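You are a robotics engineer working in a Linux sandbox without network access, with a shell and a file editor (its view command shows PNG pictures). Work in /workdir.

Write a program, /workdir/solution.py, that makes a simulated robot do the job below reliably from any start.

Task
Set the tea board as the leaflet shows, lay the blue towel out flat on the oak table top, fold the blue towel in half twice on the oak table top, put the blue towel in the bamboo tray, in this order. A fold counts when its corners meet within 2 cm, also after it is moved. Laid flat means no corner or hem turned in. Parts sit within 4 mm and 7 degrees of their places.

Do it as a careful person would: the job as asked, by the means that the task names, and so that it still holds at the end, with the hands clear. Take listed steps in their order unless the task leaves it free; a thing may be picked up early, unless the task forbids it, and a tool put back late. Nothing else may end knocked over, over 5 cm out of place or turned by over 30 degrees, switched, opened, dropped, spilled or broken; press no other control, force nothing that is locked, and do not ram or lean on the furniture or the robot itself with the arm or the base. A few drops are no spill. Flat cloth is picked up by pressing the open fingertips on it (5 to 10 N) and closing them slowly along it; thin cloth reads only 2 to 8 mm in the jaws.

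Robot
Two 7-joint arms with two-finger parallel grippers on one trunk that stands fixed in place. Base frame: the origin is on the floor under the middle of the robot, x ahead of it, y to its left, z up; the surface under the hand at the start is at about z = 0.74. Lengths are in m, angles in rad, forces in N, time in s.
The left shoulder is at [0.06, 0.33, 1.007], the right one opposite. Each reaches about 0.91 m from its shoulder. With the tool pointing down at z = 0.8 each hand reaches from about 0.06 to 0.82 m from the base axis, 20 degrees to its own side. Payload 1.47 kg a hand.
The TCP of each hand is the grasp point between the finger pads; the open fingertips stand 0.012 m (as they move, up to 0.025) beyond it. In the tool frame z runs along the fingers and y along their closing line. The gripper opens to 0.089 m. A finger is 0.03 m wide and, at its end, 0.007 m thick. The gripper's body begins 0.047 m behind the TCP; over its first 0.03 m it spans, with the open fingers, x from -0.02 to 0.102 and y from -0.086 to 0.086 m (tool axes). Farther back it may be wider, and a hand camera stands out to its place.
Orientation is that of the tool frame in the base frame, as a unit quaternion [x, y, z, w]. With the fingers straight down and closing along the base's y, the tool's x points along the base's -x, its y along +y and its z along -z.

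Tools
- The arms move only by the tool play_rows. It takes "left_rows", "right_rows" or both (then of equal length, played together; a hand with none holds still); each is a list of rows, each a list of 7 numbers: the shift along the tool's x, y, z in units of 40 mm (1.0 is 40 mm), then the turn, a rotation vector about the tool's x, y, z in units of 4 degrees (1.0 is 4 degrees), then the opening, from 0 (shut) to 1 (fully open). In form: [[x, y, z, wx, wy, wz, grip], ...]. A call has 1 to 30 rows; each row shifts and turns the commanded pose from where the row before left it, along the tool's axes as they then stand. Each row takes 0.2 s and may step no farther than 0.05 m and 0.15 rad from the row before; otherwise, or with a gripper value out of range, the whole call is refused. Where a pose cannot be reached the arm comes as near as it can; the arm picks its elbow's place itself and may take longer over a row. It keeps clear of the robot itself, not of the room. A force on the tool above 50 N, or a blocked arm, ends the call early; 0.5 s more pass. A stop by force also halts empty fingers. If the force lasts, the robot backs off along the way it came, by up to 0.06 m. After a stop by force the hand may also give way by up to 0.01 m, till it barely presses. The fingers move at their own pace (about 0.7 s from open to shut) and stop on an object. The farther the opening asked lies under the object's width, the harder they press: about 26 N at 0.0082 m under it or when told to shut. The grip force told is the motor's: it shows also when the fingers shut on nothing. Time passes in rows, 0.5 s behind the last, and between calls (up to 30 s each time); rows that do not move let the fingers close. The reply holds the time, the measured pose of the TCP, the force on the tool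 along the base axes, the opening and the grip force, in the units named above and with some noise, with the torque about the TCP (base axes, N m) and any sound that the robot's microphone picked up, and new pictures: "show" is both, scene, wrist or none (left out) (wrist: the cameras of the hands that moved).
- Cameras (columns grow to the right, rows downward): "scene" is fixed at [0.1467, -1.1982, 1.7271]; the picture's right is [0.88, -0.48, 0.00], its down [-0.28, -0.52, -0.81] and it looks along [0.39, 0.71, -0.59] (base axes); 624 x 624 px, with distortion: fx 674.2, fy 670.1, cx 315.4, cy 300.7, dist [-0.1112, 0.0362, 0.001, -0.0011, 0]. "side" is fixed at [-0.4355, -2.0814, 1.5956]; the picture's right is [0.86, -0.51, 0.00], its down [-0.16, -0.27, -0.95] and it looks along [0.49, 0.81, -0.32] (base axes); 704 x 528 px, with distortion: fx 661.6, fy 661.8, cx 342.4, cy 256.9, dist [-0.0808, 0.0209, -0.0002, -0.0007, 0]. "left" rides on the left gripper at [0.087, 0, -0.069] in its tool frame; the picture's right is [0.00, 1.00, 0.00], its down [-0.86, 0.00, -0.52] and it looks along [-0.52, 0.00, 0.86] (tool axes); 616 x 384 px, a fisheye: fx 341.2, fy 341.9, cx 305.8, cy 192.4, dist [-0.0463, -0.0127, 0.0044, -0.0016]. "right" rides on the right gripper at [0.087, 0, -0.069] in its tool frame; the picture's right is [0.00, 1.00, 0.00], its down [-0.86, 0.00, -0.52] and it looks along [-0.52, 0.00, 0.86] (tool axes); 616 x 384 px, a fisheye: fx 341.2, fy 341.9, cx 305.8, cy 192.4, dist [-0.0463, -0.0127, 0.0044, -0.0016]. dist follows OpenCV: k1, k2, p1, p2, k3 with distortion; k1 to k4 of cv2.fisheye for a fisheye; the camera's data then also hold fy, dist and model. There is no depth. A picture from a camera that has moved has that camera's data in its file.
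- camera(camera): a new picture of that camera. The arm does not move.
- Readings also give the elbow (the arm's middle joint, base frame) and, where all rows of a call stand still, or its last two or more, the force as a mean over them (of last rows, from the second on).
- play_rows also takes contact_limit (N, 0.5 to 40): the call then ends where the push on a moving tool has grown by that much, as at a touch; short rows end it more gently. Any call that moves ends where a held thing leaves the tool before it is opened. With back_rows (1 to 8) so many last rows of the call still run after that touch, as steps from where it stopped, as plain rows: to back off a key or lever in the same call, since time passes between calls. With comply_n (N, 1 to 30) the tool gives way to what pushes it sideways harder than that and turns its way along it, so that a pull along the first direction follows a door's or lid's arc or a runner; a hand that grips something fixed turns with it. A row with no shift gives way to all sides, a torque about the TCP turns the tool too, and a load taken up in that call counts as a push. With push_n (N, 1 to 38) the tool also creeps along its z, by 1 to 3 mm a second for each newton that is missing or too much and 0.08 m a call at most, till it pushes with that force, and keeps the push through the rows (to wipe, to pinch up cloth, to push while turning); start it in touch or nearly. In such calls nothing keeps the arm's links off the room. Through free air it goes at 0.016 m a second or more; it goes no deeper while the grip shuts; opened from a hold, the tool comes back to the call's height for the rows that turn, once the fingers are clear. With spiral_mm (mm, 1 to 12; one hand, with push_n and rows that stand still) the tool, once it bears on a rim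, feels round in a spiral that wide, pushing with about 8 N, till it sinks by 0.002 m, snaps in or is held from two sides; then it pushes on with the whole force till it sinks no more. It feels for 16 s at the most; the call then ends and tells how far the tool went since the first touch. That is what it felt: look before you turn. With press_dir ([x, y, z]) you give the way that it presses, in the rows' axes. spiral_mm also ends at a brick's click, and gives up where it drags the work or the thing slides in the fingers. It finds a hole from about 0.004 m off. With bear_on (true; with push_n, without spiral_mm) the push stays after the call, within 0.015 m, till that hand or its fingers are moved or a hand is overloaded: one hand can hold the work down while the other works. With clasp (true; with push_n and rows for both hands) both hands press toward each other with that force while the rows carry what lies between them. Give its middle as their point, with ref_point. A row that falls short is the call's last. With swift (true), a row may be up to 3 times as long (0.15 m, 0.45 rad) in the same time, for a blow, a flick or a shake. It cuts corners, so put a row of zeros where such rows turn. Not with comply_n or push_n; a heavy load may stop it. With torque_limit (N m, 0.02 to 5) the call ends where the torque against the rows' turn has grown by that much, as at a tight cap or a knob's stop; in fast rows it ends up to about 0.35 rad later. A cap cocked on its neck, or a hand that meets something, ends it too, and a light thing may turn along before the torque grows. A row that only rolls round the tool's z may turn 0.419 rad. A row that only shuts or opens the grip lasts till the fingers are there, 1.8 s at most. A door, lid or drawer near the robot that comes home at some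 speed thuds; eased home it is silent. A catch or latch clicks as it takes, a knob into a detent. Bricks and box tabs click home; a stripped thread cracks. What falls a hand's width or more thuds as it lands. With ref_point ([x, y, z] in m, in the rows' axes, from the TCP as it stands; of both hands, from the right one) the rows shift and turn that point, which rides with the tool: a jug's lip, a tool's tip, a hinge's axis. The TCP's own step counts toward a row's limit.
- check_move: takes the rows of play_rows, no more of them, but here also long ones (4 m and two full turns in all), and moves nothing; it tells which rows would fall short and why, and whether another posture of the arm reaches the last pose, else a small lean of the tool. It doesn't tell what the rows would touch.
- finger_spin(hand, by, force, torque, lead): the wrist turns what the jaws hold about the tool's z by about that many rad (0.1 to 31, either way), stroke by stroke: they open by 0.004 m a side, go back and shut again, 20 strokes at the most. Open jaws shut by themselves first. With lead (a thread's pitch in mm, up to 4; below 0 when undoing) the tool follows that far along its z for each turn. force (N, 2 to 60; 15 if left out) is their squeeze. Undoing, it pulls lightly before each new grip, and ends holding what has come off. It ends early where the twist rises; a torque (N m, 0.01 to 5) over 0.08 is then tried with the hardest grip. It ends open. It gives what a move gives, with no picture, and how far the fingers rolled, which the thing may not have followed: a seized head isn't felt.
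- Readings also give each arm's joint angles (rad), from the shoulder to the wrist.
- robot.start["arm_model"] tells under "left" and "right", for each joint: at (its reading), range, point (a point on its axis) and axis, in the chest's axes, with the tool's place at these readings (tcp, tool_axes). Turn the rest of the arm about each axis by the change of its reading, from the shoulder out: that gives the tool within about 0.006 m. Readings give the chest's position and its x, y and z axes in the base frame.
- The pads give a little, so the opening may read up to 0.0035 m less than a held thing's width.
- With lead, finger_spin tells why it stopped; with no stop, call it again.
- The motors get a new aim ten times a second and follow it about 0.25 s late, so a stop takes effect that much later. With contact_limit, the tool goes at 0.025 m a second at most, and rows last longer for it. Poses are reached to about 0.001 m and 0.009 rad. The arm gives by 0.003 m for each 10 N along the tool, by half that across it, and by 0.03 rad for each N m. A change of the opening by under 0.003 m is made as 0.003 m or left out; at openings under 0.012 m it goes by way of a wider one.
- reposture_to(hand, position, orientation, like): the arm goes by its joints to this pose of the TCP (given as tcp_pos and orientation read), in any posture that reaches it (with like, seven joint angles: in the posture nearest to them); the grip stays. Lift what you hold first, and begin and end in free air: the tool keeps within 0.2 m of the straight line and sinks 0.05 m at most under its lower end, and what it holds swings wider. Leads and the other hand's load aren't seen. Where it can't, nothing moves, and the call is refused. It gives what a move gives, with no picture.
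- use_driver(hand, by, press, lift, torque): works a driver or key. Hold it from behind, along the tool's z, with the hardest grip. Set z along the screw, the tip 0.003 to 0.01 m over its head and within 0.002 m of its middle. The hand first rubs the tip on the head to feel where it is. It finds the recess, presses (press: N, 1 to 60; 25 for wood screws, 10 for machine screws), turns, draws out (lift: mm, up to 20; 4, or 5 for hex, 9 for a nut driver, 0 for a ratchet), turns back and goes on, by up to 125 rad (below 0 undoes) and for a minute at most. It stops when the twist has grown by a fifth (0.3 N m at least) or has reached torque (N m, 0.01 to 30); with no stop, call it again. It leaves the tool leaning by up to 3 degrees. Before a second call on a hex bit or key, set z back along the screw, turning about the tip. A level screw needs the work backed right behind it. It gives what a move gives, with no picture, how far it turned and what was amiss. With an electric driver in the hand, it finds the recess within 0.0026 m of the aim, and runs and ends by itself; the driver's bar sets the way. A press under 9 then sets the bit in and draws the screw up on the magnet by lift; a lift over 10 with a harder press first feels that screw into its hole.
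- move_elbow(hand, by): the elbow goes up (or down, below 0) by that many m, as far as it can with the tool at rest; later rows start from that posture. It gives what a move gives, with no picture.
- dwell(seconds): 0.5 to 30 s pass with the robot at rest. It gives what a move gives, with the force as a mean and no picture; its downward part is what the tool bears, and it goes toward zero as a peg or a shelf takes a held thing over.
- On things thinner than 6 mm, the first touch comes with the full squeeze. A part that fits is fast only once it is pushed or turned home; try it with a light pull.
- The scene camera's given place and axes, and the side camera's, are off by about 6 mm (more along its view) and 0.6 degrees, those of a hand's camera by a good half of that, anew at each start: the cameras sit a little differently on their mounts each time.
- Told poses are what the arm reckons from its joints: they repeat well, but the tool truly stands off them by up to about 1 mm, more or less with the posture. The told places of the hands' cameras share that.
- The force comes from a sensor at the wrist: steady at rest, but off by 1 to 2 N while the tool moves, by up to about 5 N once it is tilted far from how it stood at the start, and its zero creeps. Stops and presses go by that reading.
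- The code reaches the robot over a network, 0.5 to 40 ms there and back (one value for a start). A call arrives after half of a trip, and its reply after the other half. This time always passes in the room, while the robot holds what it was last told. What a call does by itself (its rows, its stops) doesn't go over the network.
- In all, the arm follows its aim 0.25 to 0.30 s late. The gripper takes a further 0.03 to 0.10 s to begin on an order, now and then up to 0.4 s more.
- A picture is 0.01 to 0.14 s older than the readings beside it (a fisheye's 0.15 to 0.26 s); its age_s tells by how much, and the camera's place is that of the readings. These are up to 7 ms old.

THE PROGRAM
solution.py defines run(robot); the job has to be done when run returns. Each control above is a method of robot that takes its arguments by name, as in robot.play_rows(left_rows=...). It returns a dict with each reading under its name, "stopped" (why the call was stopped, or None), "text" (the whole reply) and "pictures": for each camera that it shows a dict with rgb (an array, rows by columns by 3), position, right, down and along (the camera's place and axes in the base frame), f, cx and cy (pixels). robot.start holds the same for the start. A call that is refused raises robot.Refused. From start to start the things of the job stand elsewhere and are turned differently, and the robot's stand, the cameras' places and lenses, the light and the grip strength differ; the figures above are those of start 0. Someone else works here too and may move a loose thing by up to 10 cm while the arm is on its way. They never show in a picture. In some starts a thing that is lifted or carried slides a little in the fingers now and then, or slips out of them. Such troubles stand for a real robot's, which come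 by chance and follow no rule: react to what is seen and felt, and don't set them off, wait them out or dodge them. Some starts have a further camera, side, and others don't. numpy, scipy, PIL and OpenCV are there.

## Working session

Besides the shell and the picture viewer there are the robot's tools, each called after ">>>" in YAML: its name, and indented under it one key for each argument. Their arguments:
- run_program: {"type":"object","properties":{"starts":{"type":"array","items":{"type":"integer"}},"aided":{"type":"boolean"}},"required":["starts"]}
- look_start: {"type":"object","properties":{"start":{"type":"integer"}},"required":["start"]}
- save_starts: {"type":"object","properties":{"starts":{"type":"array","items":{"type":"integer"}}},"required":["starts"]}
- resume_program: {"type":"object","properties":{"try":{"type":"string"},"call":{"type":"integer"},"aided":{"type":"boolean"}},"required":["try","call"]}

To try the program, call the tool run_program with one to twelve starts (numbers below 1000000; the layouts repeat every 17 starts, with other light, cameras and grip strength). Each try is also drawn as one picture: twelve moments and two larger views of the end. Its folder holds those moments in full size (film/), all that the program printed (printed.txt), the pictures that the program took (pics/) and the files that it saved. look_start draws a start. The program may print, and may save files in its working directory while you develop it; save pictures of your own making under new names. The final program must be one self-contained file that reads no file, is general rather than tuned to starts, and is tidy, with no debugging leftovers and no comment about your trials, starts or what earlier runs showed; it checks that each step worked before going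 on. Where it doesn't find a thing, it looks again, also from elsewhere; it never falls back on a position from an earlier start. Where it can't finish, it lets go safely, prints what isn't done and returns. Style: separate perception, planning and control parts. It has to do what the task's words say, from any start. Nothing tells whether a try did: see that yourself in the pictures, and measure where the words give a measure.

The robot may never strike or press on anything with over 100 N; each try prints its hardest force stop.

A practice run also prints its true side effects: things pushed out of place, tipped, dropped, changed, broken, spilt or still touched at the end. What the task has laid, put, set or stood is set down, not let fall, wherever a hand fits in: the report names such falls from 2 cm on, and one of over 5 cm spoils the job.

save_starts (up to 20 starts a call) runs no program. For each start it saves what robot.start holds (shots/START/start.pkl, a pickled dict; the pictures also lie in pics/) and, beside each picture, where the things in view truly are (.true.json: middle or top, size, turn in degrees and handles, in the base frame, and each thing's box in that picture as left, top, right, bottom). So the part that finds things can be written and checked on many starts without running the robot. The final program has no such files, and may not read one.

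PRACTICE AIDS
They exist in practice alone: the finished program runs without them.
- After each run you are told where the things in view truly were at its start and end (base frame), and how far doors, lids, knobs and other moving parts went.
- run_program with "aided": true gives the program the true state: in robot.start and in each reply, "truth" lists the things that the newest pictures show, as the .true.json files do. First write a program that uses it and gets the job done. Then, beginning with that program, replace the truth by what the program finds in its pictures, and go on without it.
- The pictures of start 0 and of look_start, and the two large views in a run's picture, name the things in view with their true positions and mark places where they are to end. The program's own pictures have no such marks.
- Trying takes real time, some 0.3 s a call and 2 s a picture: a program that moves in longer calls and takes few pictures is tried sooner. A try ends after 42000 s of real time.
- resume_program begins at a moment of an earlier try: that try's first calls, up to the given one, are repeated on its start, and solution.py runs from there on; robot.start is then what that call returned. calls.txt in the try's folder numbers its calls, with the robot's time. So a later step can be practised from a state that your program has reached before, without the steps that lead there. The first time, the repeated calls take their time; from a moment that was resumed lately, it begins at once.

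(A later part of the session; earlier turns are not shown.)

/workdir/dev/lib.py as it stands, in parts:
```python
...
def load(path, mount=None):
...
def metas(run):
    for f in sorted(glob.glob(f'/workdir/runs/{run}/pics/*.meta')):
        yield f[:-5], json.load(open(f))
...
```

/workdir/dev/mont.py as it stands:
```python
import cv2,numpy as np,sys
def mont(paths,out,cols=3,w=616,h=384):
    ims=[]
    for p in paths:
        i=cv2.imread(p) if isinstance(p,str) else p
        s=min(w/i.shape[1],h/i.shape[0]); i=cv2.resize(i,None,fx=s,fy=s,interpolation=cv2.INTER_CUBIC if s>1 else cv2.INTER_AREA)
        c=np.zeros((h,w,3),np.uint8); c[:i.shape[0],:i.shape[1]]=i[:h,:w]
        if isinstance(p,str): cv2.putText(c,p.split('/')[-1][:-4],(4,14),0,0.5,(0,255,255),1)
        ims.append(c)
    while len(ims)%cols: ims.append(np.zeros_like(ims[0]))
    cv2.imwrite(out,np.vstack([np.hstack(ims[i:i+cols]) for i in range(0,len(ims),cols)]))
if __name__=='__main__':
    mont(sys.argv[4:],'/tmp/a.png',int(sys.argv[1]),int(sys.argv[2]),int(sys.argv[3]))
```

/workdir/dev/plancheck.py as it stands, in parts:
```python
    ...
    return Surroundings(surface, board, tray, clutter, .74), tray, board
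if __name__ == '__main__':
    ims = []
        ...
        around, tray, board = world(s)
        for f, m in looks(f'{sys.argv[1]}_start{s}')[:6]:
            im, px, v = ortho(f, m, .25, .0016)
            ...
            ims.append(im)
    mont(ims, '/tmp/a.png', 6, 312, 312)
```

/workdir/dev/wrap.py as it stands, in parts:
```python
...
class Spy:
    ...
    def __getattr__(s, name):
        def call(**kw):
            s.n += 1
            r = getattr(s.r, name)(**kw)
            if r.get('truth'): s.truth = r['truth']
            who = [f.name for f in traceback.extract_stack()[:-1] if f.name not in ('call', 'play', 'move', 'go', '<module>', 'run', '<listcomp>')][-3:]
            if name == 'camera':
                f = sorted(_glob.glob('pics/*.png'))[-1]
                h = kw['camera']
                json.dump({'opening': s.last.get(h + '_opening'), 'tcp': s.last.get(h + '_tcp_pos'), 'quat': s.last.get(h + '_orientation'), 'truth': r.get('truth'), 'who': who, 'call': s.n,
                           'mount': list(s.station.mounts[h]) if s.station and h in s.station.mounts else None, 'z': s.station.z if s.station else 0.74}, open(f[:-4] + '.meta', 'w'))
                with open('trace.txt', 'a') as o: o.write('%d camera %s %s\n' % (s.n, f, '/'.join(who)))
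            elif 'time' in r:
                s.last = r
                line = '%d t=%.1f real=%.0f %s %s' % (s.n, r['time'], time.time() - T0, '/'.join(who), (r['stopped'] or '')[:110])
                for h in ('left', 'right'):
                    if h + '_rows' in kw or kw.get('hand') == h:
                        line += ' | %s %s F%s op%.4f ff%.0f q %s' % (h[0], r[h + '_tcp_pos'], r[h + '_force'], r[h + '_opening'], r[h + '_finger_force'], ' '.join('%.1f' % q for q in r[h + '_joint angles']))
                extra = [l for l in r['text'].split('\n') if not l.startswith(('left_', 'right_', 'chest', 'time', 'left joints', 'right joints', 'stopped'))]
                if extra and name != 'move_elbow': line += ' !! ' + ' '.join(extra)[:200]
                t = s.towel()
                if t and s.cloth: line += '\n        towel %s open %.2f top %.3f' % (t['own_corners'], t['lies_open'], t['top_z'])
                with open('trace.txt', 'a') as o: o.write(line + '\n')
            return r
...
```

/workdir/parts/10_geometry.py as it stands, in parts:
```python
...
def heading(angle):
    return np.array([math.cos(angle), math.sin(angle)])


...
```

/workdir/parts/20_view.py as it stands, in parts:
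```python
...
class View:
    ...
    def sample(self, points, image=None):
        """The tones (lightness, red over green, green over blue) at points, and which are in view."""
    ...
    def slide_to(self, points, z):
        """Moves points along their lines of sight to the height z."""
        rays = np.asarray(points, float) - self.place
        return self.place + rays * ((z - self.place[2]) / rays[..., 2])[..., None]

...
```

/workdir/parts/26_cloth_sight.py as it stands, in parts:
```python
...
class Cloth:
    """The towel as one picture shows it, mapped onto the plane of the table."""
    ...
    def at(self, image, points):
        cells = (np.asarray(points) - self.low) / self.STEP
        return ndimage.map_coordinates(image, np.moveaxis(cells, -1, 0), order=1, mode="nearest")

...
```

>>> run_program:
  starts: [102,106,113,120,124,128,138,144,149,156,167,168]
  aided: true

```text
start 102: the program ran to its end; ended at 483 s after 244 calls; force stops 0; side effects: none; picture: runs/014_start102/film.png
truly, at the start (base frame, m): tea board middle [0.66, -0.407, 0.748], turned -89.0 degrees; clay teapot middle [0.502, -0.495, 0.772], turned 179.0 degrees; tea infuser middle [0.403, -0.421, 0.759], turned -100.0 degrees; teapot lid middle [0.495, -0.362, 0.756], turned -91.0 degrees; tea cup middle [0.496, -0.182, 0.76], turned 107.0 degrees; tea cup middle [0.408, -0.296, 0.76], turned 3.0 degrees; tea cup middle [0.609, -0.19, 0.76], turned 135.0 degrees; tea cup middle [0.499, -0.28, 0.76], turned -60.0 degrees; blue towel middle [0.584, -0.027, 0.759], its own corners [[0.627, 0.016, 0.748], [0.61, -0.097, 0.741], [0.575, -0.031, 0.787], [0.605, 0.104, 0.741]], 29% lying open; oak table top top [0.665, -0.09, 0.74], turned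 -90.0 degrees; cloth tray top [0.48, 0.26, 0.745], turned -90.0 degrees; bamboo tray middle [0.48, 0.26, 0.751], turned -90.0 degrees
truly, at the end (base frame, m): tea board middle [0.66, -0.407, 0.748], turned -89.0 degrees; clay teapot middle [0.659, -0.34, 0.784], turned -93.0 degrees; tea infuser middle [0.66, -0.338, 0.799], turned -96.0 degrees; teapot lid middle [0.66, -0.338, 0.827], turned -92.0 degrees; tea cup middle [0.625, -0.431, 0.772], turned 107.0 degrees; tea cup middle [0.625, -0.497, 0.772], turned 4.0 degrees; tea cup middle [0.697, -0.429, 0.772], turned 135.0 degrees; tea cup middle [0.698, -0.496, 0.772], turned -60.0 degrees; blue towel middle [0.53, -0.041, 0.743], its own corners [[0.381, -0.183, 0.742], [0.658, -0.186, 0.741], [0.668, 0.102, 0.745], [0.399, 0.087, 0.76]], 91% lying open; oak table top top [0.665, -0.09, 0.74], turned -90.0 degrees; cloth tray top [0.48, 0.26, 0.745], turned -90.0 degrees; bamboo tray middle [0.48, 0.26, 0.751], turned -90.0 degrees; tea set leaflet middle [0.87, -0.343, 0.873], turned -87.0 degrees
FAILED Unfinished('the towel did not come flat')

start 106: the program ran to its end; ended at 376 s after 206 calls; force stops 0; side effects: none; picture: runs/014_start106/film.png
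truly, at the start (base frame, m): tea board middle [0.55, -0.218, 0.748], turned -85.0 degrees; clay teapot middle [0.38, -0.404, 0.772], turned -16.0 degrees; tea infuser middle [0.306, -0.269, 0.759], turned -91.0 degrees; teapot lid middle [0.391, -0.273, 0.756], turned -101.0 degrees; tea cup middle [0.283, -0.054, 0.76], turned -82.0 degrees; tea cup middle [0.386, -0.04, 0.76], turned 117.0 degrees; tea cup middle [0.307, -0.181, 0.76], turned -143.0 degrees; tea cup middle [0.391, -0.184, 0.76], turned -125.0 degrees; blue towel middle [0.441, 0.11, 0.759], its own corners [[0.48, 0.161, 0.741], [0.463, 0.041, 0.741], [0.437, 0.128, 0.787], [0.421, 0.226, 0.741]], 26% lying open; oak table top top [0.565, 0.01, 0.74], turned -90.0 degrees; cloth tray top [0.38, 0.36, 0.745], turned -90.0 degrees; bamboo tray middle [0.38, 0.36, 0.751], turned -90.0 degrees; tea set leaflet middle [0.776, -0.229, 0.873], turned -88.0 degrees
truly, at the end (base frame, m): tea board middle [0.55, -0.218, 0.748], turned -85.0 degrees; clay teapot middle [0.543, -0.15, 0.784], turned -84.0 degrees; tea infuser middle [0.543, -0.151, 0.799], turned -96.0 degrees; teapot lid middle [0.543, -0.151, 0.827], turned -99.0 degrees; tea cup middle [0.516, -0.244, 0.772], turned -92.0 degrees; tea cup middle [0.588, -0.237, 0.772], turned 116.0 degrees; tea cup middle [0.521, -0.308, 0.772], turned -143.0 degrees; tea cup middle [0.595, -0.302, 0.772], turned -125.0 degrees; blue towel middle [0.398, 0.33, 0.759], its own corners [[0.42, 0.201, 0.742], [0.355, 0.35, 0.747], [0.324, 0.306, 0.767], [0.445, 0.215, 0.741]], 33% lying open; oak table top top [0.565, 0.01, 0.74], turned -90.0 degrees; cloth tray top [0.38, 0.36, 0.745], turned -90.0 degrees; bamboo tray middle [0.38, 0.36, 0.751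], turned -90.0 degrees

start 113: the program ran to its end; ended at 405 s after 237 calls; force stops 0; side effects: none; picture: runs/014_start113/film.png
truly, at the start (base frame, m): tea board middle [0.5, -0.287, 0.748], turned 97.0 degrees; clay teapot middle [0.281, -0.516, 0.772], turned 70.0 degrees; tea infuser middle [0.239, -0.334, 0.759], turned 85.0 degrees; teapot lid middle [0.354, -0.351, 0.756], turned -90.0 degrees; tea cup middle [0.261, -0.15, 0.76], turned 12.0 degrees; tea cup middle [0.337, -0.133, 0.76], turned -168.0 degrees; tea cup middle [0.262, -0.248, 0.76], turned -119.0 degrees; tea cup middle [0.34, -0.213, 0.76], turned -102.0 degrees; blue towel middle [0.436, 0.038, 0.759], its own corners [[0.464, 0.083, 0.744], [0.454, -0.038, 0.741], [0.412, 0.01, 0.745], [0.437, 0.153, 0.741]], 26% lying open; oak table top top [0.515, -0.04, 0.74], turned -90.0 degrees; cloth tray top [0.33, 0.31, 0.745], turned -90.0 degrees; tea set leaflet middle [0.715, -0.278, 0.873], turned -90.0 degrees; bamboo tray middle [0.33, 0.31, 0.751], turned -90.0 degrees
truly, at the end (base frame, m): tea board middle [0.5, -0.287, 0.748], turned 97.0 degrees; clay teapot middle [0.509, -0.355, 0.784], turned 97.0 degrees; tea infuser middle [0.508, -0.355, 0.799], turned 85.0 degrees; teapot lid middle [0.508, -0.355, 0.827], turned -91.0 degrees; tea cup middle [0.452, -0.204, 0.772], turned 12.0 degrees; tea cup middle [0.524, -0.196, 0.772], turned -168.0 degrees; tea cup middle [0.461, -0.27, 0.772], turned -118.0 degrees; tea cup middle [0.532, -0.261, 0.772], turned -104.0 degrees; blue towel middle [0.335, 0.342, 0.752], its own corners [[0.273, 0.254, 0.746], [0.262, 0.29, 0.753], [0.258, 0.302, 0.746], [0.267, 0.272, 0.762]], 27% lying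 open; oak table top top [0.515, -0.04, 0.74], turned -90.0 degrees; cloth tray top [0.33, 0.31, 0.745], turned -90.0 degrees; bamboo tray middle [0.33, 0.31, 0.751], turned -90.0 degrees

start 120: the program ran to its end; ended at 309 s after 163 calls; force stops 0; side effects: none; picture: runs/014_start120/film.png
truly, at the start (base frame, m): tea board middle [0.586, -0.259, 0.748], turned -88.0 degrees; clay teapot middle [0.46, -0.466, 0.772], turned 97.0 degrees; tea infuser middle [0.346, -0.331, 0.759], turned -95.0 degrees; teapot lid middle [0.444, -0.339, 0.756], turned -156.0 degrees; tea cup middle [0.362, -0.011, 0.76], turned 138.0 degrees; tea cup middle [0.393, -0.112, 0.76], turned -116.0 degrees; tea cup middle [0.362, -0.211, 0.76], turned 48.0 degrees; tea cup middle [0.447, -0.191, 0.76], turned -73.0 degrees; blue towel middle [0.537, 0.049, 0.759], its own corners [[0.562, 0.103, 0.744], [0.569, -0.014, 0.741], [0.537, 0.038, 0.794], [0.508, 0.179, 0.741]], 26% lying open; oak table top top [0.615, -0.04, 0.74], turned -90.0 degrees; cloth tray top [0.43, 0.31, 0.745], turned -90.0 degrees; bamboo tray middle [0.43, 0.31, 0.751], turned -90.0 degrees
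truly, at the end (base frame, m): tea board middle [0.586, -0.259, 0.748], turned -88.0 degrees; clay teapot middle [0.583, -0.192, 0.784], turned -89.0 degrees; tea infuser middle [0.582, -0.193, 0.799], turned -95.0 degrees; teapot lid middle [0.582, -0.193, 0.827], turned -156.0 degrees; tea cup middle [0.55, -0.283, 0.772], turned 118.0 degrees; tea cup middle [0.552, -0.348, 0.772], turned -115.0 degrees; tea cup middle [0.623, -0.28, 0.772], turned 48.0 degrees; tea cup middle [0.625, -0.346, 0.772], turned -74.0 degrees; blue towel middle [0.552, 0.028, 0.743], its own corners [[0.616, 0.175, 0.741], [0.614, -0.119, 0.741], [0.62, -0.12, 0.757], [0.619, 0.174, 0.756]], 51% lying open; oak table top top [0.615, -0.04, 0.74], turned -90.0 degrees; cloth tray top [0.43, 0.31, 0.745], turned -90.0 degrees; bamboo tray middle [0.43, 0.31, 0.751], turned -90.0 degrees
FAILED Unfinished('there is no room to fold the towel')

start 124: the program ran to its end; ended at 358 s after 190 calls; force stops 0; side effects: none; picture: runs/014_start124/film.png
truly, at the start (base frame, m): tea board middle [0.508, -0.208, 0.748], turned -89.0 degrees; clay teapot middle [0.331, -0.415, 0.772], turned -112.0 degrees; tea infuser middle [0.248, -0.252, 0.759], turned -52.0 degrees; teapot lid middle [0.305, -0.147, 0.756], turned 81.0 degrees; tea cup middle [0.213, -0.045, 0.76], turned 28.0 degrees; tea cup middle [0.328, -0.036, 0.76], turned -83.0 degrees; tea cup middle [0.35, -0.261, 0.76], turned -89.0 degrees; tea cup middle [0.427, -0.02, 0.76], turned -134.0 degrees; blue towel middle [0.429, 0.145, 0.757], its own corners [[0.466, 0.195, 0.745], [0.459, 0.072, 0.741], [0.281, 0.133, 0.741], [0.445, 0.275, 0.741]], 34% lying open; oak table top top [0.515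, 0.06, 0.74], turned -90.0 degrees; cloth tray top [0.33, 0.41, 0.745], turned -90.0 degrees; bamboo tray middle [0.33, 0.41, 0.751], turned -90.0 degrees; tea set leaflet middle [0.714, -0.14, 0.873], turned -89.0 degrees
truly, at the end (base frame, m): tea board middle [0.508, -0.208, 0.748], turned -89.0 degrees; clay teapot middle [0.506, -0.14, 0.784], turned -89.0 degrees; tea infuser middle [0.506, -0.14, 0.799], turned -53.0 degrees; teapot lid middle [0.506, -0.14, 0.827], turned 81.0 degrees; tea cup middle [0.473, -0.232, 0.772], turned -2.0 degrees; tea cup middle [0.473, -0.297, 0.772], turned -84.0 degrees; tea cup middle [0.546, -0.297, 0.772], turned -87.0 degrees; tea cup middle [0.545, -0.23, 0.772], turned -135.0 degrees; blue towel middle [0.295, 0.389, 0.759], its own corners [[0.276, 0.479, 0.747], [0.182, 0.413, 0.705], [0.304, 0.276, 0.749], [0.306, 0.453, 0.746]], 38% lying open; oak table top top [0.515, 0.06, 0.74], turned -90.0 degrees; cloth tray top [0.33, 0.41, 0.745], turned -90.0 degrees; bamboo tray middle [0.33, 0.41, 0.751], turned -90.0 degrees

start 128: the program ran to its end; ended at 373 s after 234 calls; force stops 0; side effects: none; picture: runs/014_start128/film.png
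truly, at the start (base frame, m): tea board middle [0.527, -0.21, 0.748], turned 91.0 degrees; clay teapot middle [0.302, -0.382, 0.772], turned -122.0 degrees; tea infuser middle [0.276, -0.227, 0.759], turned -69.0 degrees; teapot lid middle [0.371, -0.246, 0.756], turned 93.0 degrees; tea cup middle [0.48, 0.006, 0.76], turned 49.0 degrees; tea cup middle [0.397, -0.083, 0.76], turned -171.0 degrees; tea cup middle [0.316, 0.069, 0.76], turned -101.0 degrees; tea cup middle [0.318, -0.096, 0.76], turned 136.0 degrees; blue towel middle [0.421, 0.157, 0.758], its own corners [[0.467, 0.205, 0.741], [0.452, 0.084, 0.741], [0.404, 0.15, 0.781], [0.41, 0.29, 0.741]], 28% lying open; oak table top top [0.565, 0.06, 0.74], turned -90.0 degrees; cloth tray top [0.38, 0.41, 0.745], turned -90.0 degrees; bamboo tray middle [0.38, 0.41, 0.751], turned -90.0 degrees
truly, at the end (base frame, m): tea board middle [0.527, -0.21, 0.748], turned 91.0 degrees; clay teapot middle [0.527, -0.278, 0.784], turned 91.0 degrees; tea infuser middle [0.528, -0.278, 0.799], turned -66.0 degrees; teapot lid middle [0.529, -0.278, 0.827], turned 93.0 degrees; tea cup middle [0.562, -0.12, 0.772], turned 47.0 degrees; tea cup middle [0.562, -0.187, 0.772], turned -174.0 degrees; tea cup middle [0.49, -0.122, 0.772], turned -101.0 degrees; tea cup middle [0.491, -0.188, 0.772], turned 137.0 degrees; blue towel middle [0.354, 0.112, 0.743], its own corners [[0.278, 0.258, 0.741], [0.287, -0.026, 0.758], [0.295, -0.037, 0.741], [0.295, 0.259, 0.741]], 53% lying open; oak table top top [0.565, 0.06, 0.74], turned -90.0 degrees; cloth tray top [0.38, 0.41, 0.745], turned -90.0 degrees; bamboo tray middle [0.38, 0.41, 0.751], turned -90.0 degrees
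FAILED TypeError("bad operand type for unary -: 'NoneType'")

start 138: the program ran to its end; ended at 404 s after 224 calls; force stops 0; side effects: none; picture: runs/014_start138/film.png
truly, at the start (base frame, m): tea board middle [0.482, -0.299, 0.748], turned -89.0 degrees; clay teapot middle [0.297, -0.469, 0.772], turned -54.0 degrees; tea infuser middle [0.273, -0.253, 0.759], turned -122.0 degrees; teapot lid middle [0.305, -0.344, 0.756], turned -88.0 degrees; tea cup middle [0.198, -0.107, 0.76], turned -62.0 degrees; tea cup middle [0.443, -0.119, 0.76], turned 63.0 degrees; tea cup middle [0.278, -0.062, 0.76], turned 103.0 degrees; tea cup middle [0.342, -0.154, 0.76], turned -90.0 degrees; blue towel middle [0.38, 0.051, 0.759], its own corners [[0.415, 0.106, 0.749], [0.419, -0.016, 0.741], [0.364, -0.002, 0.757], [0.368, 0.187, 0.741]], 29% lying open; oak table top top [0.515, -0.04, 0.74], turned -90.0 degrees; cloth tray top [0.33, 0.31, 0.745], turned -90.0 degrees; tea set leaflet middle [0.707, -0.315, 0.873], turned -94.0 degrees; bamboo tray middle [0.33, 0.31, 0.751], turned -90.0 degrees
truly, at the end (base frame, m): tea board middle [0.482, -0.299, 0.748], turned -89.0 degrees; clay teapot middle [0.48, -0.231, 0.784], turned -89.0 degrees; tea infuser middle [0.481, -0.23, 0.799], turned -126.0 degrees; teapot lid middle [0.481, -0.23, 0.827], turned -88.0 degrees; tea cup middle [0.446, -0.322, 0.772], turned -93.0 degrees; tea cup middle [0.52, -0.387, 0.772], turned 63.0 degrees; tea cup middle [0.447, -0.387, 0.772], turned 103.0 degrees; tea cup middle [0.519, -0.32, 0.772], turned -91.0 degrees; blue towel middle [0.434, 0.021, 0.743], its own corners [[0.286, 0.163, 0.753], [0.561, 0.165, 0.741], [0.578, -0.123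, 0.741], [0.301, -0.12, 0.748]], 94% lying open; oak table top top [0.515, -0.04, 0.74], turned -90.0 degrees; tea set leaflet middle [0.707, -0.315, 0.873], turned -94.0 degrees; bamboo tray middle [0.33, 0.31, 0.751], turned -90.0 degrees
FAILED Unfinished('the towel did not come flat')

start 144: the program ran to its end; ended at 391 s after 220 calls; force stops 0; side effects: none; picture: runs/014_start144/film.png
truly, at the start (base frame, m): tea board middle [0.548, -0.4, 0.748], turned 90.0 degrees; clay teapot middle [0.337, -0.476, 0.772], turned -87.0 degrees; tea infuser middle [0.294, -0.276, 0.759], turned -92.0 degrees; teapot lid middle [0.437, -0.595, 0.756], turned 72.0 degrees; tea cup middle [0.452, -0.138, 0.76], turned -83.0 degrees; tea cup middle [0.377, -0.126, 0.76], turned -66.0 degrees; tea cup middle [0.299, -0.184, 0.76], turned 99.0 degrees; tea cup middle [0.402, -0.312, 0.76], turned 42.0 degrees; blue towel middle [0.433, 0.002, 0.76], its own corners [[0.466, 0.054, 0.746], [0.467, -0.063, 0.741], [0.454, -0.002, 0.799], [0.426, 0.123, 0.742]], 24% lying open; oak table top top [0.565, -0.09, 0.74], turned -90.0 degrees; cloth tray top [0.38, 0.26, 0.745], turned -90.0 degrees; bamboo tray middle [0.38, 0.26, 0.751], turned -90.0 degrees; tea set leaflet middle [0.748, -0.289, 0.873], turned -91.0 degrees
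truly, at the end (base frame, m): tea board middle [0.548, -0.4, 0.748], turned 90.0 degrees; clay teapot middle [0.548, -0.467, 0.784], turned 91.0 degrees; tea infuser middle [0.547, -0.467, 0.799], turned -95.0 degrees; teapot lid middle [0.547, -0.467, 0.827], turned 72.0 degrees; tea cup middle [0.584, -0.378, 0.772], turned -83.0 degrees; tea cup middle [0.512, -0.312, 0.772], turned -66.0 degrees; tea cup middle [0.512, -0.377, 0.772], turned 98.0 degrees; tea cup middle [0.584, -0.313, 0.772], turned 42.0 degrees; blue towel middle [0.386, 0.221, 0.756], its own corners [[0.331, 0.086, 0.741], [0.484, 0.129, 0.741], [0.318, 0.214, 0.746], [0.309, 0.191, 0.755]], 38% lying open; oak table top top [0.565, -0.09, 0.74], turned -90.0 degrees; cloth tray top [0.38, 0.26, 0.745], turned -90.0 degrees; bamboo tray middle [0.38, 0.26, 0.751], turned -90.0 degrees

start 149: the program ran to its end; ended at 396 s after 210 calls; force stops 0; side effects: none; picture: runs/014_start149/film.png
truly, at the start (base frame, m): tea board middle [0.636, -0.327, 0.748], turned -90.0 degrees; clay teapot middle [0.44, -0.492, 0.772], turned 136.0 degrees; tea infuser middle [0.401, -0.34, 0.759], turned -84.0 degrees; teapot lid middle [0.501, -0.28, 0.756], turned -84.0 degrees; tea cup middle [0.411, -0.169, 0.76], turned 63.0 degrees; tea cup middle [0.561, -0.086, 0.76], turned 121.0 degrees; tea cup middle [0.364, -0.246, 0.76], turned -100.0 degrees; tea cup middle [0.489, -0.197, 0.76], turned -83.0 degrees; blue towel middle [0.542, 0.053, 0.757], its own corners [[0.578, 0.115, 0.745], [0.584, -0.014, 0.741], [0.414, -0.001, 0.741], [0.52, 0.179, 0.741]], 31% lying open; oak table top top [0.665, -0.04, 0.74], turned -90.0 degrees; cloth tray top [0.48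, 0.31, 0.745], turned -90.0 degrees; bamboo tray middle [0.48, 0.31, 0.751], turned -90.0 degrees
truly, at the end (base frame, m): tea board middle [0.635, -0.327, 0.748], turned -90.0 degrees; clay teapot middle [0.636, -0.26, 0.784], turned -90.0 degrees; tea infuser middle [0.636, -0.26, 0.799], turned -85.0 degrees; teapot lid middle [0.637, -0.26, 0.827], turned -85.0 degrees; tea cup middle [0.6, -0.415, 0.772], turned 63.0 degrees; tea cup middle [0.672, -0.415, 0.772], turned 121.0 degrees; tea cup middle [0.6, -0.35, 0.772], turned -100.0 degrees; tea cup middle [0.671, -0.35, 0.772], turned -83.0 degrees; blue towel middle [0.477, 0.332, 0.754], its own corners [[0.463, 0.247, 0.758], [0.436, 0.28, 0.754], [0.422, 0.292, 0.746], [0.432, 0.253, 0.747]], 24% lying open; oak table top top [0.665, -0.04, 0.74], turned -90.0 degrees; cloth tray top [0.48, 0.31, 0.745], turned -90.0 degrees; bamboo tray middle [0.48, 0.31, 0.751], turned -90.0 degrees

start 156: the program ran to its end; ended at 434 s after 233 calls; force stops 0; side effects: none; picture: runs/014_start156/film.png
truly, at the start (base frame, m): tea board middle [0.496, -0.085, 0.748], turned -96.0 degrees; clay teapot middle [0.285, -0.304, 0.772], turned 166.0 degrees; tea infuser middle [0.239, -0.102, 0.759], turned -87.0 degrees; teapot lid middle [0.353, -0.17, 0.756], turned -90.0 degrees; tea cup middle [0.267, 0.137, 0.76], turned 170.0 degrees; tea cup middle [0.346, 0.078, 0.76], turned -9.0 degrees; tea cup middle [0.355, -0.008, 0.76], turned -114.0 degrees; tea cup middle [0.318, -0.087, 0.76], turned 75.0 degrees; blue towel middle [0.343, 0.173, 0.758], its own corners [[0.382, 0.219, 0.743], [0.368, 0.099, 0.741], [0.351, 0.193, 0.782], [0.334, 0.307, 0.741]], 24%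 lying open; oak table top top [0.515, 0.11, 0.74], turned -90.0 degrees; cloth tray top [0.33, 0.46, 0.745], turned -90.0 degrees; tea set leaflet middle [0.703, -0.134, 0.873], turned -90.0 degrees; bamboo tray middle [0.33, 0.46, 0.751], turned -90.0 degrees
truly, at the end (base frame, m): tea board middle [0.496, -0.085, 0.748], turned -96.0 degrees; clay teapot middle [0.503, -0.018, 0.784], turned -99.0 degrees; tea infuser middle [0.504, -0.017, 0.799], turned -83.0 degrees; teapot lid middle [0.504, -0.017, 0.827], turned -90.0 degrees; tea cup middle [0.452, -0.169, 0.772], turned 179.0 degrees; tea cup middle [0.458, -0.104, 0.772], turned 82.0 degrees; tea cup middle [0.529, -0.11, 0.772], turned -114.0 degrees; tea cup middle [0.523, -0.175, 0.772], turned 75.0 degrees; blue towel middle [0.379, 0.209, 0.743], its own corners [[0.237, 0.352, 0.741], [0.235, 0.075, 0.75], [0.52, 0.057, 0.747], [0.521, 0.348, 0.741]], 95% lying open; oak table top top [0.515, 0.11, 0.74], turned -90.0 degrees; cloth tray top [0.33, 0.46, 0.745], turned -90.0 degrees; bamboo tray middle [0.33, 0.46, 0.751], turned -90.0 degrees
FAILED Unfinished('the towel did not come flat')

start 167: the program ran to its end; ended at 309 s after 171 calls; force stops 0; side effects: none; picture: runs/014_start167/film.png
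truly, at the start (base frame, m): tea board middle [0.543, -0.286, 0.748], turned -97.0 degrees; clay teapot middle [0.347, -0.382, 0.772], turned -90.0 degrees; tea infuser middle [0.476, -0.091, 0.759], turned 125.0 degrees; teapot lid middle [0.388, -0.274, 0.756], turned -62.0 degrees; tea cup middle [0.343, -0.135, 0.76], turned 107.0 degrees; tea cup middle [0.357, -0.026, 0.76], turned 153.0 degrees; tea cup middle [0.3, -0.286, 0.76], turned -10.0 degrees; tea cup middle [0.381, -0.467, 0.76], turned 6.0 degrees; blue towel middle [0.49, 0.079, 0.757], its own corners [[0.514, 0.137, 0.749], [0.532, 0.014, 0.741], [0.373, 0.009, 0.741], [0.468, 0.205, 0.741]], 31% lying open; oak table top top [0.565, 0.01, 0.74], turned -90.0 degrees; cloth tray top [0.38, 0.36, 0.745], turned -90.0 degrees; bamboo tray middle [0.38, 0.36, 0.751], turned -90.0 degrees; tea set leaflet middle [0.762, -0.204, 0.873], turned -88.0 degrees
truly, at the end (base frame, m): tea board middle [0.543, -0.286, 0.748], turned -97.0 degrees; clay teapot middle [0.551, -0.219, 0.784], turned -97.0 degrees; tea infuser middle [0.552, -0.219, 0.799], turned 125.0 degrees; teapot lid middle [0.552, -0.219, 0.827], turned -62.0 degrees; tea cup middle [0.505, -0.304, 0.772], turned 107.0 degrees; tea cup middle [0.498, -0.371, 0.772], turned 153.0 degrees; tea cup middle [0.568, -0.377, 0.772], turned -17.0 degrees; tea cup middle [0.577, -0.312, 0.772], turned 6.0 degrees; blue towel middle [0.376, 0.385, 0.751], its own corners [[0.31, 0.299, 0.75], [0.313, 0.325, 0.747], [0.309, 0.332, 0.746], [0.312, 0.307, 0.76]], 28% lying open; oak table top top [0.565, 0.01, 0.74], turned -90.0 degrees; cloth tray top [0.38, 0.36, 0.745], turned -90.0 degrees; bamboo tray middle [0.38, 0.36, 0.751],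 turned -90.0 degrees

start 168: the program ran to its end; ended at 326 s after 195 calls; force stops 0; side effects: tea cloth on the floor; picture: runs/014_start168/film.png
truly, at the start (base frame, m): tea board middle [0.592, -0.279, 0.748], turned -88.0 degrees; clay teapot middle [0.395, -0.436, 0.772], turned 129.0 degrees; tea infuser middle [0.325, -0.276, 0.759], turned 35.0 degrees; teapot lid middle [0.358, -0.023, 0.756], turned 6.0 degrees; tea cup middle [0.341, -0.115, 0.76], turned -56.0 degrees; tea cup middle [0.59, -0.079, 0.76], turned 81.0 degrees; tea cup middle [0.413, -0.254, 0.76], turned -78.0 degrees; tea cup middle [0.45, -0.08, 0.76], turned 1.0 degrees; blue towel middle [0.551, 0.09, 0.758], its own corners [[0.573, 0.152, 0.746], [0.592, 0.028, 0.741], [0.542, 0.055, 0.744], [0.515, 0.208, 0.741]], 27% lying open; oak table top top [0.615, 0.01, 0.74], turned -90.0 degrees; cloth tray top [0.43, 0.36, 0.745], turned -90.0 degrees; bamboo tray middle [0.43, 0.36, 0.751], turned -90.0 degrees
truly, at the end (base frame, m): tea board middle [0.592, -0.279, 0.748], turned -88.0 degrees; clay teapot middle [0.589, -0.211, 0.784], turned -88.0 degrees; tea infuser middle [0.588, -0.21, 0.799], turned 32.0 degrees; teapot lid middle [0.588, -0.209, 0.827], turned 10.0 degrees; tea cup middle [0.557, -0.303, 0.772], turned -66.0 degrees; tea cup middle [0.629, -0.299, 0.772], turned 82.0 degrees; tea cup middle [0.631, -0.364, 0.772], turned -77.0 degrees; tea cup middle [0.559, -0.369, 0.772], turned 2.0 degrees; blue towel middle [0.188, 0.213, 0.015], its own corners [[0.068, 0.299, 0.001], [0.25, 0.147, 0.021], [0.248, 0.148, 0.001], [0.29, 0.234, 0.016]], 26% lying open; oak table top top [0.615, 0.01, 0.74], turned -90.0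 degrees; cloth tray top [0.43, 0.36, 0.745], turned -90.0 degrees; bamboo tray middle [0.43, 0.36, 0.751], turned -90.0 degrees
FAILED Unfinished('the towel did not come flat')
```

```bash
cd /workdir; for s in 102 106 113 120 124 128; do echo == $s; grep -v "^   " runs/014_start$s/log.txt | sed -e 's/np.float64//g' -e 's/\[\[.*//' | cut -c1-200; done
```

```text
== 102
RESULT pot 1.5 z0.752 t0 yaw-4 | ser 1.3 z0.780 t0 | lid 1.3 z0.811 t0 | cup 1.3 z0.752 t0 | cup 0.4 z0.752 t0 | cup 0.3 z0.752 t0 | cup 0.7 z0.752 t0 real 697.129518032074
variant 0.5 0.0 0.025
LOOK call 132 t 222 real 723 area 0.0245 whole 1 flat 0 box 0.190 x 0.163 | open 0.29 top 0.800  d01 114 d12 88 d23 146 d30 91 d02 80 d13 201 
  TAKE True turn 0.41 merit 0.006 {'right': ([0.536, -0.094], 82, (-3.29), 0.0033), 'left': ([0.612, 0.083], -166, (4.95), 0.0064)}
LOOK call 147 t 262 real 1161 area 0.0431 whole 1 flat 0 box 0.261 x 0.245 | open 0.49 top 0.788  d01 182 d12 86 d23 194 d30 209 d02 224 d13 235 
  TAKE True turn 0.73 merit 0.022 {'right': ([0.517, -0.085], 31, (-4.18), 0.0024), 'left': ([0.65, 0.063], -17, (4.41), 0.0079)}
LOOK call 161 t 299 real 1520 area 0.0767 whole 1 flat 0 box 0.293 x 0.296 | open 0.88 top 0.758  d01 224 d12 257 d23 284 d30 262 d02 363 d13 354 
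  TAKE True turn 0.03 merit 0.029 {'right': ([0.327, -0.203], -1, (-1.59), 0.002), 'left': ([0.313, 0.036], 13, (4.95), 0.0024)}
LOOK call 176 t 331 real 1713 area 0.0815 whole 1 flat 0 box 0.296 x 0.296 | open 0.92 top 0.759  d01 258 d12 289 d23 278 d30 256 d02 378 d13 381 
  TAKE True turn 0.12 merit 0.029 {'right': ([0.581, -0.232], 173, (-1.69), 0.0024), 'left': ([0.612, 0.016], -184, (4.64), 0.0029)}
LOOK call 190 t 359 real 1892 area 0.0835 whole 1 flat 0 box 0.297 x 0.292 | open 0.94 top 0.759  d01 282 d12 276 d23 276 d30 263 d02 399 d13 375 
  TAKE True turn 0.01 merit 0.029 {'right': ([0.661, -0.166], 184, (-1.5), 0.0064), 'left': ([0.662, 0.087], -184, (4.64), 0.0077)}
LOOK call 204 t 392 real 2149 area 0.0849 whole 1 flat 0 box 0.301 x 0.294 | open 0.95 top 0.760  d01 282 d12 290 d23 285 d30 273 d02 413 d13 385 
  TAKE True turn 0.01 merit 0.029 {'right': ([0.66, -0.167], 185, (-1.49), 0.0117), 'left': ([0.661, 0.094], -175, (4.8), 0.0073)}
LOOK call 218 t 420 real 2410 area 0.0844 whole 1 flat 0 box 0.300 x 0.291 | open 0.95 top 0.760  d01 279 d12 288 d23 283 d30 272 d02 410 d13 382 
  TAKE True turn -0.03 merit 0.029 {'right': ([0.668, -0.167], 187, (-1.45), 0.0117), 'left': ([0.66, 0.093], -176, (4.77), 0.0088)}
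LOOK call 232 t 454 real 2671 area 0.0839 whole 1 flat 0 box 0.303 x 0.288 | open 0.94 top 0.760  d01 277 d12 291 d23 279 d30 272 d02 408 d13 382 
  TAKE True turn -0.03 merit 0.029 {'right': ([0.668, -0.171], 186, (-1.47), 0.0108), 'left': ([0.661, 0.092], -182, (4.68), 0.0033)}
Traceback (most recent call last):
  File "solution.py", line 1942, in run
  File "solution.py", line 1806, in spread
<run_path>.Unfinished: the towel did not come flat

real 2916.8481867313385
== 106
RESULT pot 1.1 z0.752 t0 yaw0 | ser 1.6 z0.780 t0 | lid 1.6 z0.811 t0 | cup 0.5 z0.752 t0 | cup 0.3 z0.752 t0 | cup 1.9 z0.752 t0 | cup 1.8 z0.752 t0 real 495.8297939300537
variant 0.5 0.0 0.025
LOOK call 109 t 159 real 519 area 0.0229 whole 1 flat 0 box 0.188 x 0.152 | open 0.26 top 0.798  d01 121 d12 102 d23 109 d30 88 d02 71 d13 190 
  TAKE True turn -0.26 merit 0.017 {'right': ([0.453, 0.034], 110, (-2.8), 0.0075), 'left': ([0.403, 0.224], -46, (0.77), 0.0049)}
LOOK call 125 t 196 real 963 area 0.0573 whole 1 flat 0 box 0.288 x 0.245 | open 0.65 top 0.779  d01 178 d12 226 d23 148 d30 281 d02 288 d13 311 
  TAKE True turn -0.72 merit 0.027 {'right': ([0.503, 0.046], 227, (-0.76), 0.0055), 'left': ([0.327, 0.213], -145, (5.32), 0.0107)}
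LOOK call 141 t 234 real 1259 area 0.0852 whole 1 flat 0 box 0.297 x 0.298 | open 0.97 top 0.757  d01 280 d12 291 d23 291 d30 289 d02 405 d13 409 
  TAKE True turn -0.09 merit 0.029 {'right': ([0.334, -0.062], 6, (-1.47), 0.0029), 'left': ([0.311, 0.187], 5, (4.79), 0.0023)}
LOOK call 155 t 260 real 1464 area 0.0834 whole 1 flat 0 box 0.284 x 0.304 | open 0.94 top 0.756  d01 274 d12 295 d23 281 d30 294 d02 406 d13 404 
  TAKE True turn 0.12 merit 0.030 {'right': ([0.561, -0.054], 178, (-1.61), 0.0052), 'left': ([0.569, 0.202], -186, (4.6), 0.0023)}
LOOK call 169 t 292 real 1692 area 0.0857 whole 1 flat 1 box 0.303 x 0.290 | open 0.97 top 0.756  d01 283 d12 297 d23 282 d30 293 d02 411 d13 406 
  TAKE True turn 0.00 merit 0.033 {'right': ([0.621, -0.041], -175, (-1.48), 0.0035), 'left': ([0.597, 0.224], -175, (4.8), 0.0043)}
LOOK call 183 t 324 real 1893 area 0.0449 whole 1 flat 0 box 0.304 x 0.152 | open 0.51 top 0.755  d01 22 d12 298 d23 18 d30 296 d02 296 d13 298 
FOLD1 [-0.9968 -0.0803] open 0.51 top 0.755  d01 22 d12 298 d23 18 d30 296 d02 296 d13 298 
  TAKE True turn 0.00 merit 0.022 {'right': ([0.384, 0.225], -85, (0.09), 0.0087)}
LOOK call 194 t 350 real 2059 area 0.0252 whole 1 flat 0 box 0.163 x 0.162 | open 0.29 top 0.776  d01 23 d12 38 d23 50 d30 22 d02 50 d13 32 
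FOLD2 [ 0.094  -0.9956] open 0.29 top 0.776  d01 23 d12 38 d23 50 d30 22 d02 50 d13 32 
  TAKE True turn -0.07 merit 0.029 {'left': ([0.404, 0.07], -86, (3.21), 0.0104)}
LOOK call 206 t 376 real 2311 area 0.0292 whole 1 flat 0 box 0.257 x 0.154 | open 0.33 top 0.792  d01 163 d12 57 d23 154 d30 29 d02 144 d13 162 
STOWED open 0.33 top 0.792  d01 163 d12 57 d23 154 d30 29 d02 144 d13 162 
real 2310.739180803299
== 113
RESULT pot 0.7 z0.752 t0 yaw0 | ser 0.3 z0.780 t0 | lid 0.3 z0.811 t0 | cup 1.4 z0.752 t0 | cup 2.2 z0.752 t0 | cup 0.9 z0.752 t0 | cup 1.6 z0.752 t0 real 609.5257844924927
variant 0.5 0.0 0.025
LOOK call 153 t 204 real 631 area 0.0209 whole 1 flat 0 box 0.186 x 0.156 | open 0.26 top 0.802  d01 121 d12 64 d23 145 d30 75 d02 90 d13 192 
  TAKE True turn 0.19 merit 0.003 {'right': ([0.391, -0.02], 88, (-3.18), 0.0067), 'left': ([0.426, 0.16], -58, (0.56), 0.0076)}
LOOK call 169 t 242 real 1021 area 0.0729 whole 1 flat 0 box 0.279 x 0.293 | open 0.82 top 0.767  d01 287 d12 159 d23 242 d30 254 d02 306 d13 352 
  TAKE True turn 0.41 merit 0.019 {'right': ([0.433, -0.13], 150, (-5.24), 0.0067), 'left': ([0.518, 0.068], -198, (4.4), 0.0019)}
LOOK call 183 t 279 real 1319 area 0.0839 whole 1 flat 0 box 0.298 x 0.297 | open 0.95 top 0.757  d01 274 d12 287 d23 271 d30 291 d02 413 d13 381 
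  TAKE True turn -0.02 merit 0.029 {'right': ([0.316, -0.147], 3, (-1.53), 0.0067), 'left': ([0.311, 0.095], -3, (4.66), 0.0112)}
LOOK call 197 t 312 real 1569 area 0.0866 whole 1 flat 1 box 0.298 x 0.296 | open 0.99 top 0.755  d01 290 d12 285 d23 287 d30 296 d02 412 d13 407 
  TAKE True turn 0.00 merit 0.033 {'right': ([0.533, -0.104], 180, (-1.58), 0.0084), 'left': ([0.535, 0.152], 180, (4.71), 0.0029)}
LOOK call 216 t 349 real 1823 area 0.0441 whole 1 flat 0 box 0.303 x 0.147 | open 0.50 top 0.766  d01 280 d12 22 d23 289 d30 28 d02 292 d13 279 
FOLD1 [-1.     -0.0048] open 0.50 top 0.766  d01 280 d12 22 d23 289 d30 28 d02 292 d13 279 
  TAKE True turn 0.00 merit 0.025 {'right': ([0.332, 0.174], -90, (-3.14), 0.0084)}
LOOK call 226 t 374 real 2042 area 0.0243 whole 1 flat 0 box 0.152 x 0.164 | open 0.28 top 0.760  d01 34 d12 2 d23 26 d30 25 d02 35 d13 24 
FOLD2 [ 0. -1.] open 0.28 top 0.760  d01 34 d12 2 d23 26 d30 25 d02 35 d13 24 
  TAKE True turn 0.03 merit 0.029 {'left': ([0.335, 0.023], -92, (3.11), 0.0127)}
LOOK call 237 t 405 real 2368 area 0.0249 whole 1 flat 0 box 0.160 x 0.172 | open 0.27 top 0.776  d01 38 d12 14 d23 35 d30 25 d02 50 d13 21 
STOWED open 0.27 top 0.776  d01 38 d12 14 d23 35 d30 25 d02 50 d13 21 
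real 2368.213509082794
== 120
RESULT pot 1.6 z0.752 t0 yaw0 | ser 2.9 z0.780 t0 | lid 2.9 z0.811 t0 | cup 0.5 z0.752 t0 | cup 1.4 z0.752 t0 | cup 0.3 z0.752 t0 | cup 0.8 z0.752 t0 real 523.854510307312
variant 0.0 0.05 0.025
LOOK call 109 t 168 real 546 area 0.0230 whole 1 flat 0 box 0.193 x 0.160 | open 0.26 top 0.807  d01 117 d12 81 d23 153 d30 93 d02 86 d13 202 
  TAKE True turn -0.00 merit 0.005 {'right': ([0.494, -0.017], 23, (-4.31), 0.0061), 'left': ([0.494, 0.167], -55, (0.61), 0.0025)}
LOOK call 123 t 209 real 967 area 0.0723 whole 1 flat 0 box 0.281 x 0.302 | open 0.81 top 0.760  d01 282 d12 153 d23 284 d30 282 d02 306 d13 389 
  TAKE True turn 0.29 merit 0.001 {'right': ([0.525, -0.11], 172, (-4.85), 0.0036), 'left': ([0.573, 0.119], -189, (1.41), 0.0065)}
LOOK call 137 t 245 real 1299 area 0.0835 whole 1 flat 0 box 0.302 x 0.289 | open 0.94 top 0.755  d01 292 d12 283 d23 292 d30 281 d02 405 d13 407 
  TAKE True turn -0.13 merit 0.029 {'right': ([0.399, -0.118], 9, (-4.56), 0.0025), 'left': ([0.366, 0.136], 4, (1.64), 0.0076)}
LOOK call 151 t 280 real 1575 area 0.0862 whole 1 flat 1 box 0.291 x 0.304 | open 1.00 top 0.756  d01 296 d12 289 d23 295 d30 284 d02 414 d13 409 
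  TAKE True turn 0.00 merit 0.027 {'left': ([0.335, 0.164], -2, (1.54), 0.008), 'right': ([0.327, -0.104], -2, (-1.6), 0.008)}
LOOK call 163 t 309 real 1747 area 0.0451 whole 1 flat 0 box 0.306 x 0.151 | open 0.51 top 0.757  d01 294 d12 17 d23 294 d30 15 d02 295 d13 293 
FOLD1 [ 1.    -0.009] open 0.51 top 0.757  d01 294 d12 17 d23 294 d30 15 d02 295 d13 293 
Traceback (most recent call last):
  File "solution.py", line 1950, in run
  File "solution.py", line 1834, in fold
<run_path>.Unfinished: there is no room to fold the towel

real 1746.73340010643
== 124
RESULT pot 0.9 z0.752 t0 yaw0 | ser 0.9 z0.780 t0 | lid 0.9 z0.811 t0 | cup 1.3 z0.752 t0 | cup 0.6 z0.752 t0 | cup 0.7 z0.752 t0 | cup 0.3 z0.752 t0 real 510.84289145469666
variant 0.0 0.05 0.025
LOOK call 110 t 167 real 529 area 0.0287 whole 1 flat 0 box 0.189 x 0.208 | open 0.34 top 0.800  d01 123 d12 188 d23 217 d30 83 d02 195 d13 203 
  TAKE True turn 0.79 merit 0.023 {'right': ([0.297, 0.122], 56, (-0.59), 0.0024), 'left': ([0.454, 0.253], -161, (1.91), 0.0072)}
LOOK call 124 t 206 real 888 area 0.0734 whole 1 flat 0 box 0.298 x 0.277 | open 0.84 top 0.766  d01 174 d12 284 d23 275 d30 289 d02 400 d13 314 
  TAKE True turn -0.03 merit 0.028 {'right': ([0.231, 0.052], -3, (-4.77), 0.0024), 'left': ([0.241, 0.251], 0, (4.71), 0.0084)}
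LOOK call 140 t 242 real 1137 area 0.0853 whole 1 flat 0 box 0.296 x 0.298 | open 0.97 top 0.755  d01 295 d12 292 d23 289 d30 291 d02 413 d13 412 
  TAKE True turn 0.45 merit 0.030 {'right': ([0.51, -0.047], 175, (-1.66), 0.0024), 'left': ([0.535, 0.209], -184, (4.65), 0.002)}
LOOK call 154 t 269 real 1352 area 0.0860 whole 1 flat 1 box 0.297 x 0.294 | open 0.99 top 0.756  d01 289 d12 283 d23 293 d30 289 d02 410 d13 406 
  TAKE True turn 0.00 merit 0.025 {'right': ([0.343, -0.127], 113, (0.4), 0.0024), 'left': ([0.574, -0.03], 113, (0.4), 0.002)}
LOOK call 168 t 306 real 1591 area 0.0465 whole 1 flat 0 box 0.157 x 0.304 | open 0.54 top 0.756  d01 21 d12 292 d23 21 d30 293 d02 294 d13 292 
FOLD1 [-0.3676  0.93  ] open 0.54 top 0.756  d01 21 d12 292 d23 21 d30 293 d02 294 d13 292 
  TAKE True turn 0.00 merit 0.033 {'left': ([0.524, 0.189], -157, (1.96), 0.0036)}
LOOK call 178 t 330 real 1733 area 0.0264 whole 1 flat 0 box 0.164 x 0.170 | open 0.30 top 0.765  d01 39 d12 43 d23 22 d30 48 d02 55 d13 46 
FOLD2 [-0.9239 -0.3828] open 0.30 top 0.765  d01 39 d12 43 d23 22 d30 48 d02 55 d13 46 
  TAKE True turn -0.40 merit 0.023 {'left': ([0.378, 0.13], -157, (1.98), 0.0108)}
LOOK call 190 t 358 real 1934 area 0.0340 whole 1 flat 0 box 0.228 x 0.207 | open 0.38 top 0.790  d01 122 d12 189 d23 177 d30 40 d02 205 d13 137 
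STOWED open 0.38 top 0.790  d01 122 d12 189 d23 177 d30 40 d02 205 d13 137 
real 1934.3381838798523
== 128
RESULT pot 1.3 z0.752 t0 yaw0 | ser 0.5 z0.780 t0 | lid 0.9 z0.811 t0 | cup 0.4 z0.752 t0 | cup 1.0 z0.752 t0 | cup 1.0 z0.752 t0 | cup 0.8 z0.752 t0 real 484.46525502204895
variant 0.0 0.05 0.025
LOOK call 111 t 159 real 496 area 0.0230 whole 1 flat 0 box 0.196 x 0.165 | open 0.28 top 0.801  d01 122 d12 91 d23 146 d30 102 d02 93 d13 210 
  TAKE True turn -0.56 merit 0.008 {'right': ([0.488, 0.112], 124, (0.6), 0.0076), 'left': ([0.423, 0.272], -150, (5.24), 0.0023)}
LOOK call 126 t 198 real 895 area 0.0447 whole 1 flat 0 box 0.245 x 0.267 | open 0.51 top 0.785  d01 49 d12 246 d23 275 d30 219 d02 232 d13 268 
  TAKE True turn 1.15 merit 0.029 {'right': ([0.426, 0.101], -54, (-2.52), 0.0023), 'left': ([0.641, 0.198], -74, (3.42), 0.0023)}
LOOK call 140 t 225 real 1129 area 0.0838 whole 1 flat 1 box 0.294 x 0.300 | open 0.95 top 0.756  d01 274 d12 282 d23 295 d30 281 d02 401 d13 399 
  TAKE True turn 0.00 merit 0.033 {'right': ([0.568, -0.017], 178, (-1.6), 0.003), 'left': ([0.575, 0.229], 178, (4.68), 0.0023)}
LOOK call 152 t 251 real 1361 area 0.0448 whole 1 flat 0 box 0.153 x 0.302 | open 0.53 top 0.758  d01 285 d12 22 d23 296 d30 17 d02 295 d13 286 
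FOLD1 [-0.9995  0.0305] open 0.53 top 0.758  d01 285 d12 22 d23 296 d30 17 d02 295 d13 286 
  TAKE False turn 0.00 merit 0.031 {'right': ([0.354, 0.264], -91, (-3.15), 0.0483)}
LOOK call 182 t 294 real 1485 area 0.0447 whole 1 flat 0 box 0.154 x 0.302 | open 0.53 top 0.758  d01 285 d12 22 d23 296 d30 17 d02 295 d13 286 
  TAKE False turn 0.00 merit 0.030 {'right': ([0.355, 0.264], -91, (-3.15), 0.0551)}
LOOK call 206 t 329 real 1574 area 0.0448 whole 1 flat 0 box 0.304 x 0.153 | open 0.53 top 0.758  d01 285 d12 22 d23 296 d30 17 d02 295 d13 286 
  TAKE False turn 0.00 merit 0.030 {'right': ([0.354, 0.266], -90, (-3.14), 0.0619)}
LOOK call 234 t 373 real 1659 area 0.0447 whole 1 flat 0 box 0.153 x 0.303 | open 0.53 top 0.758  d01 285 d12 22 d23 296 d30 17 d02 295 d13 286 
FOLD2 None open 0.53 top 0.758  d01 285 d12 22 d23 296 d30 17 d02 295 d13 286 
Traceback (most recent call last):
  File "solution.py", line 1955, in run
TypeError: bad operand type for unary -: 'NoneType'

real 1658.9968931674957
```

```bash
cd /workdir; cat > dev/states.py <<'E'
exec(open('/workdir/dev/lib.py').read())
def ortho(f, m, half=0.21, res=0.0018):
    v = load(f); t = [t for t in m['truth'] or [] if 'towel' in t['name']]
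    n = int(2 * half / res); a = half - np.arange(n) * res
    if t: t = t[0]; C = np.array(t['own_corners']); c = np.array(t['centre'][:2])
    else:
        C = np.zeros((0, 3)); c = Cloth(v, .74, v.place[:2]).middle
    g = c + np.stack(np.meshgrid(a, a, indexing='ij'), -1)     # x up, y left
    im = v.sample(at(g, 0.742), v.rgb)[0][..., ::-1].astype(np.uint8).copy()
    px = lambda p: (int(round((half - (p[1] - c[1])) / res)), int(round((half - (p[0] - c[0])) / res)))
    for i, p in enumerate(v.slide_to(C, 0.742)):
        cv2.circle(im, px(p), 3, (0, 0, 255), 1); cv2.putText(im, str(i), (px(p)[0] + 4, px(p)[1]), 0, 0.4, (0, 255, 255), 1)
    cv2.putText(im, '%s %d %.2f' % (f.split('start')[1].split('/')[0], m['call'], t['lies_open'] if t else 0), (2, 12), 0, 0.4, (255, 255, 255), 1)
    return im, px, v
def looks(run):
    L = [(f, m) for f, m in metas(run) if 'look' in m['who']]
    return [(f, m) for (f, m), nx in zip(L, L[1:] + [None]) if nx is None or nx[1]['call'] - m['call'] > 3]
def takes(run):
    import re
    out, call = {}, None
    for l in open(f'/workdir/runs/{run}/log.txt'):
        if l.startswith('LOOK'): call = int(l.split()[2])
        if l.startswith('  TAKE'): out[call] = (l.split()[1] == 'True', eval(l[l.index('{'):l.rindex('}') + 1]))
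    return out
if __name__ == '__main__':
    ims = []
    for s in sys.argv[2:]:
        run = f'{sys.argv[1]}_start{s}'; T = takes(run)
        for f, m in looks(run):
            im, px, _ = ortho(f, m)
            if m['call'] in T:
                ok, holds = T[m['call']]
                for h, (p, d, *_) in holds.items():
                    p = np.array(p); w = heading(math.radians(d))
                    cv2.line(im, px(p - .012 * w), px(p + .036 * w), (0, 255, 0) if ok else (0, 0, 255), 1); cv2.putText(im, h[0], px(p - .022 * w), 0, .4, (0, 255, 0), 1)
            ims.append(im)
        ims += [ims[0] * 0] * (-len(ims) % 8)
    cv2.imwrite('/tmp/a.png', np.vstack([np.hstack(ims[i:i + 8]) for i in range(0, len(ims), 8)]))
E
python3 dev/states.py 014 102 106 113 120 124 128
```

```text
(no output)
```

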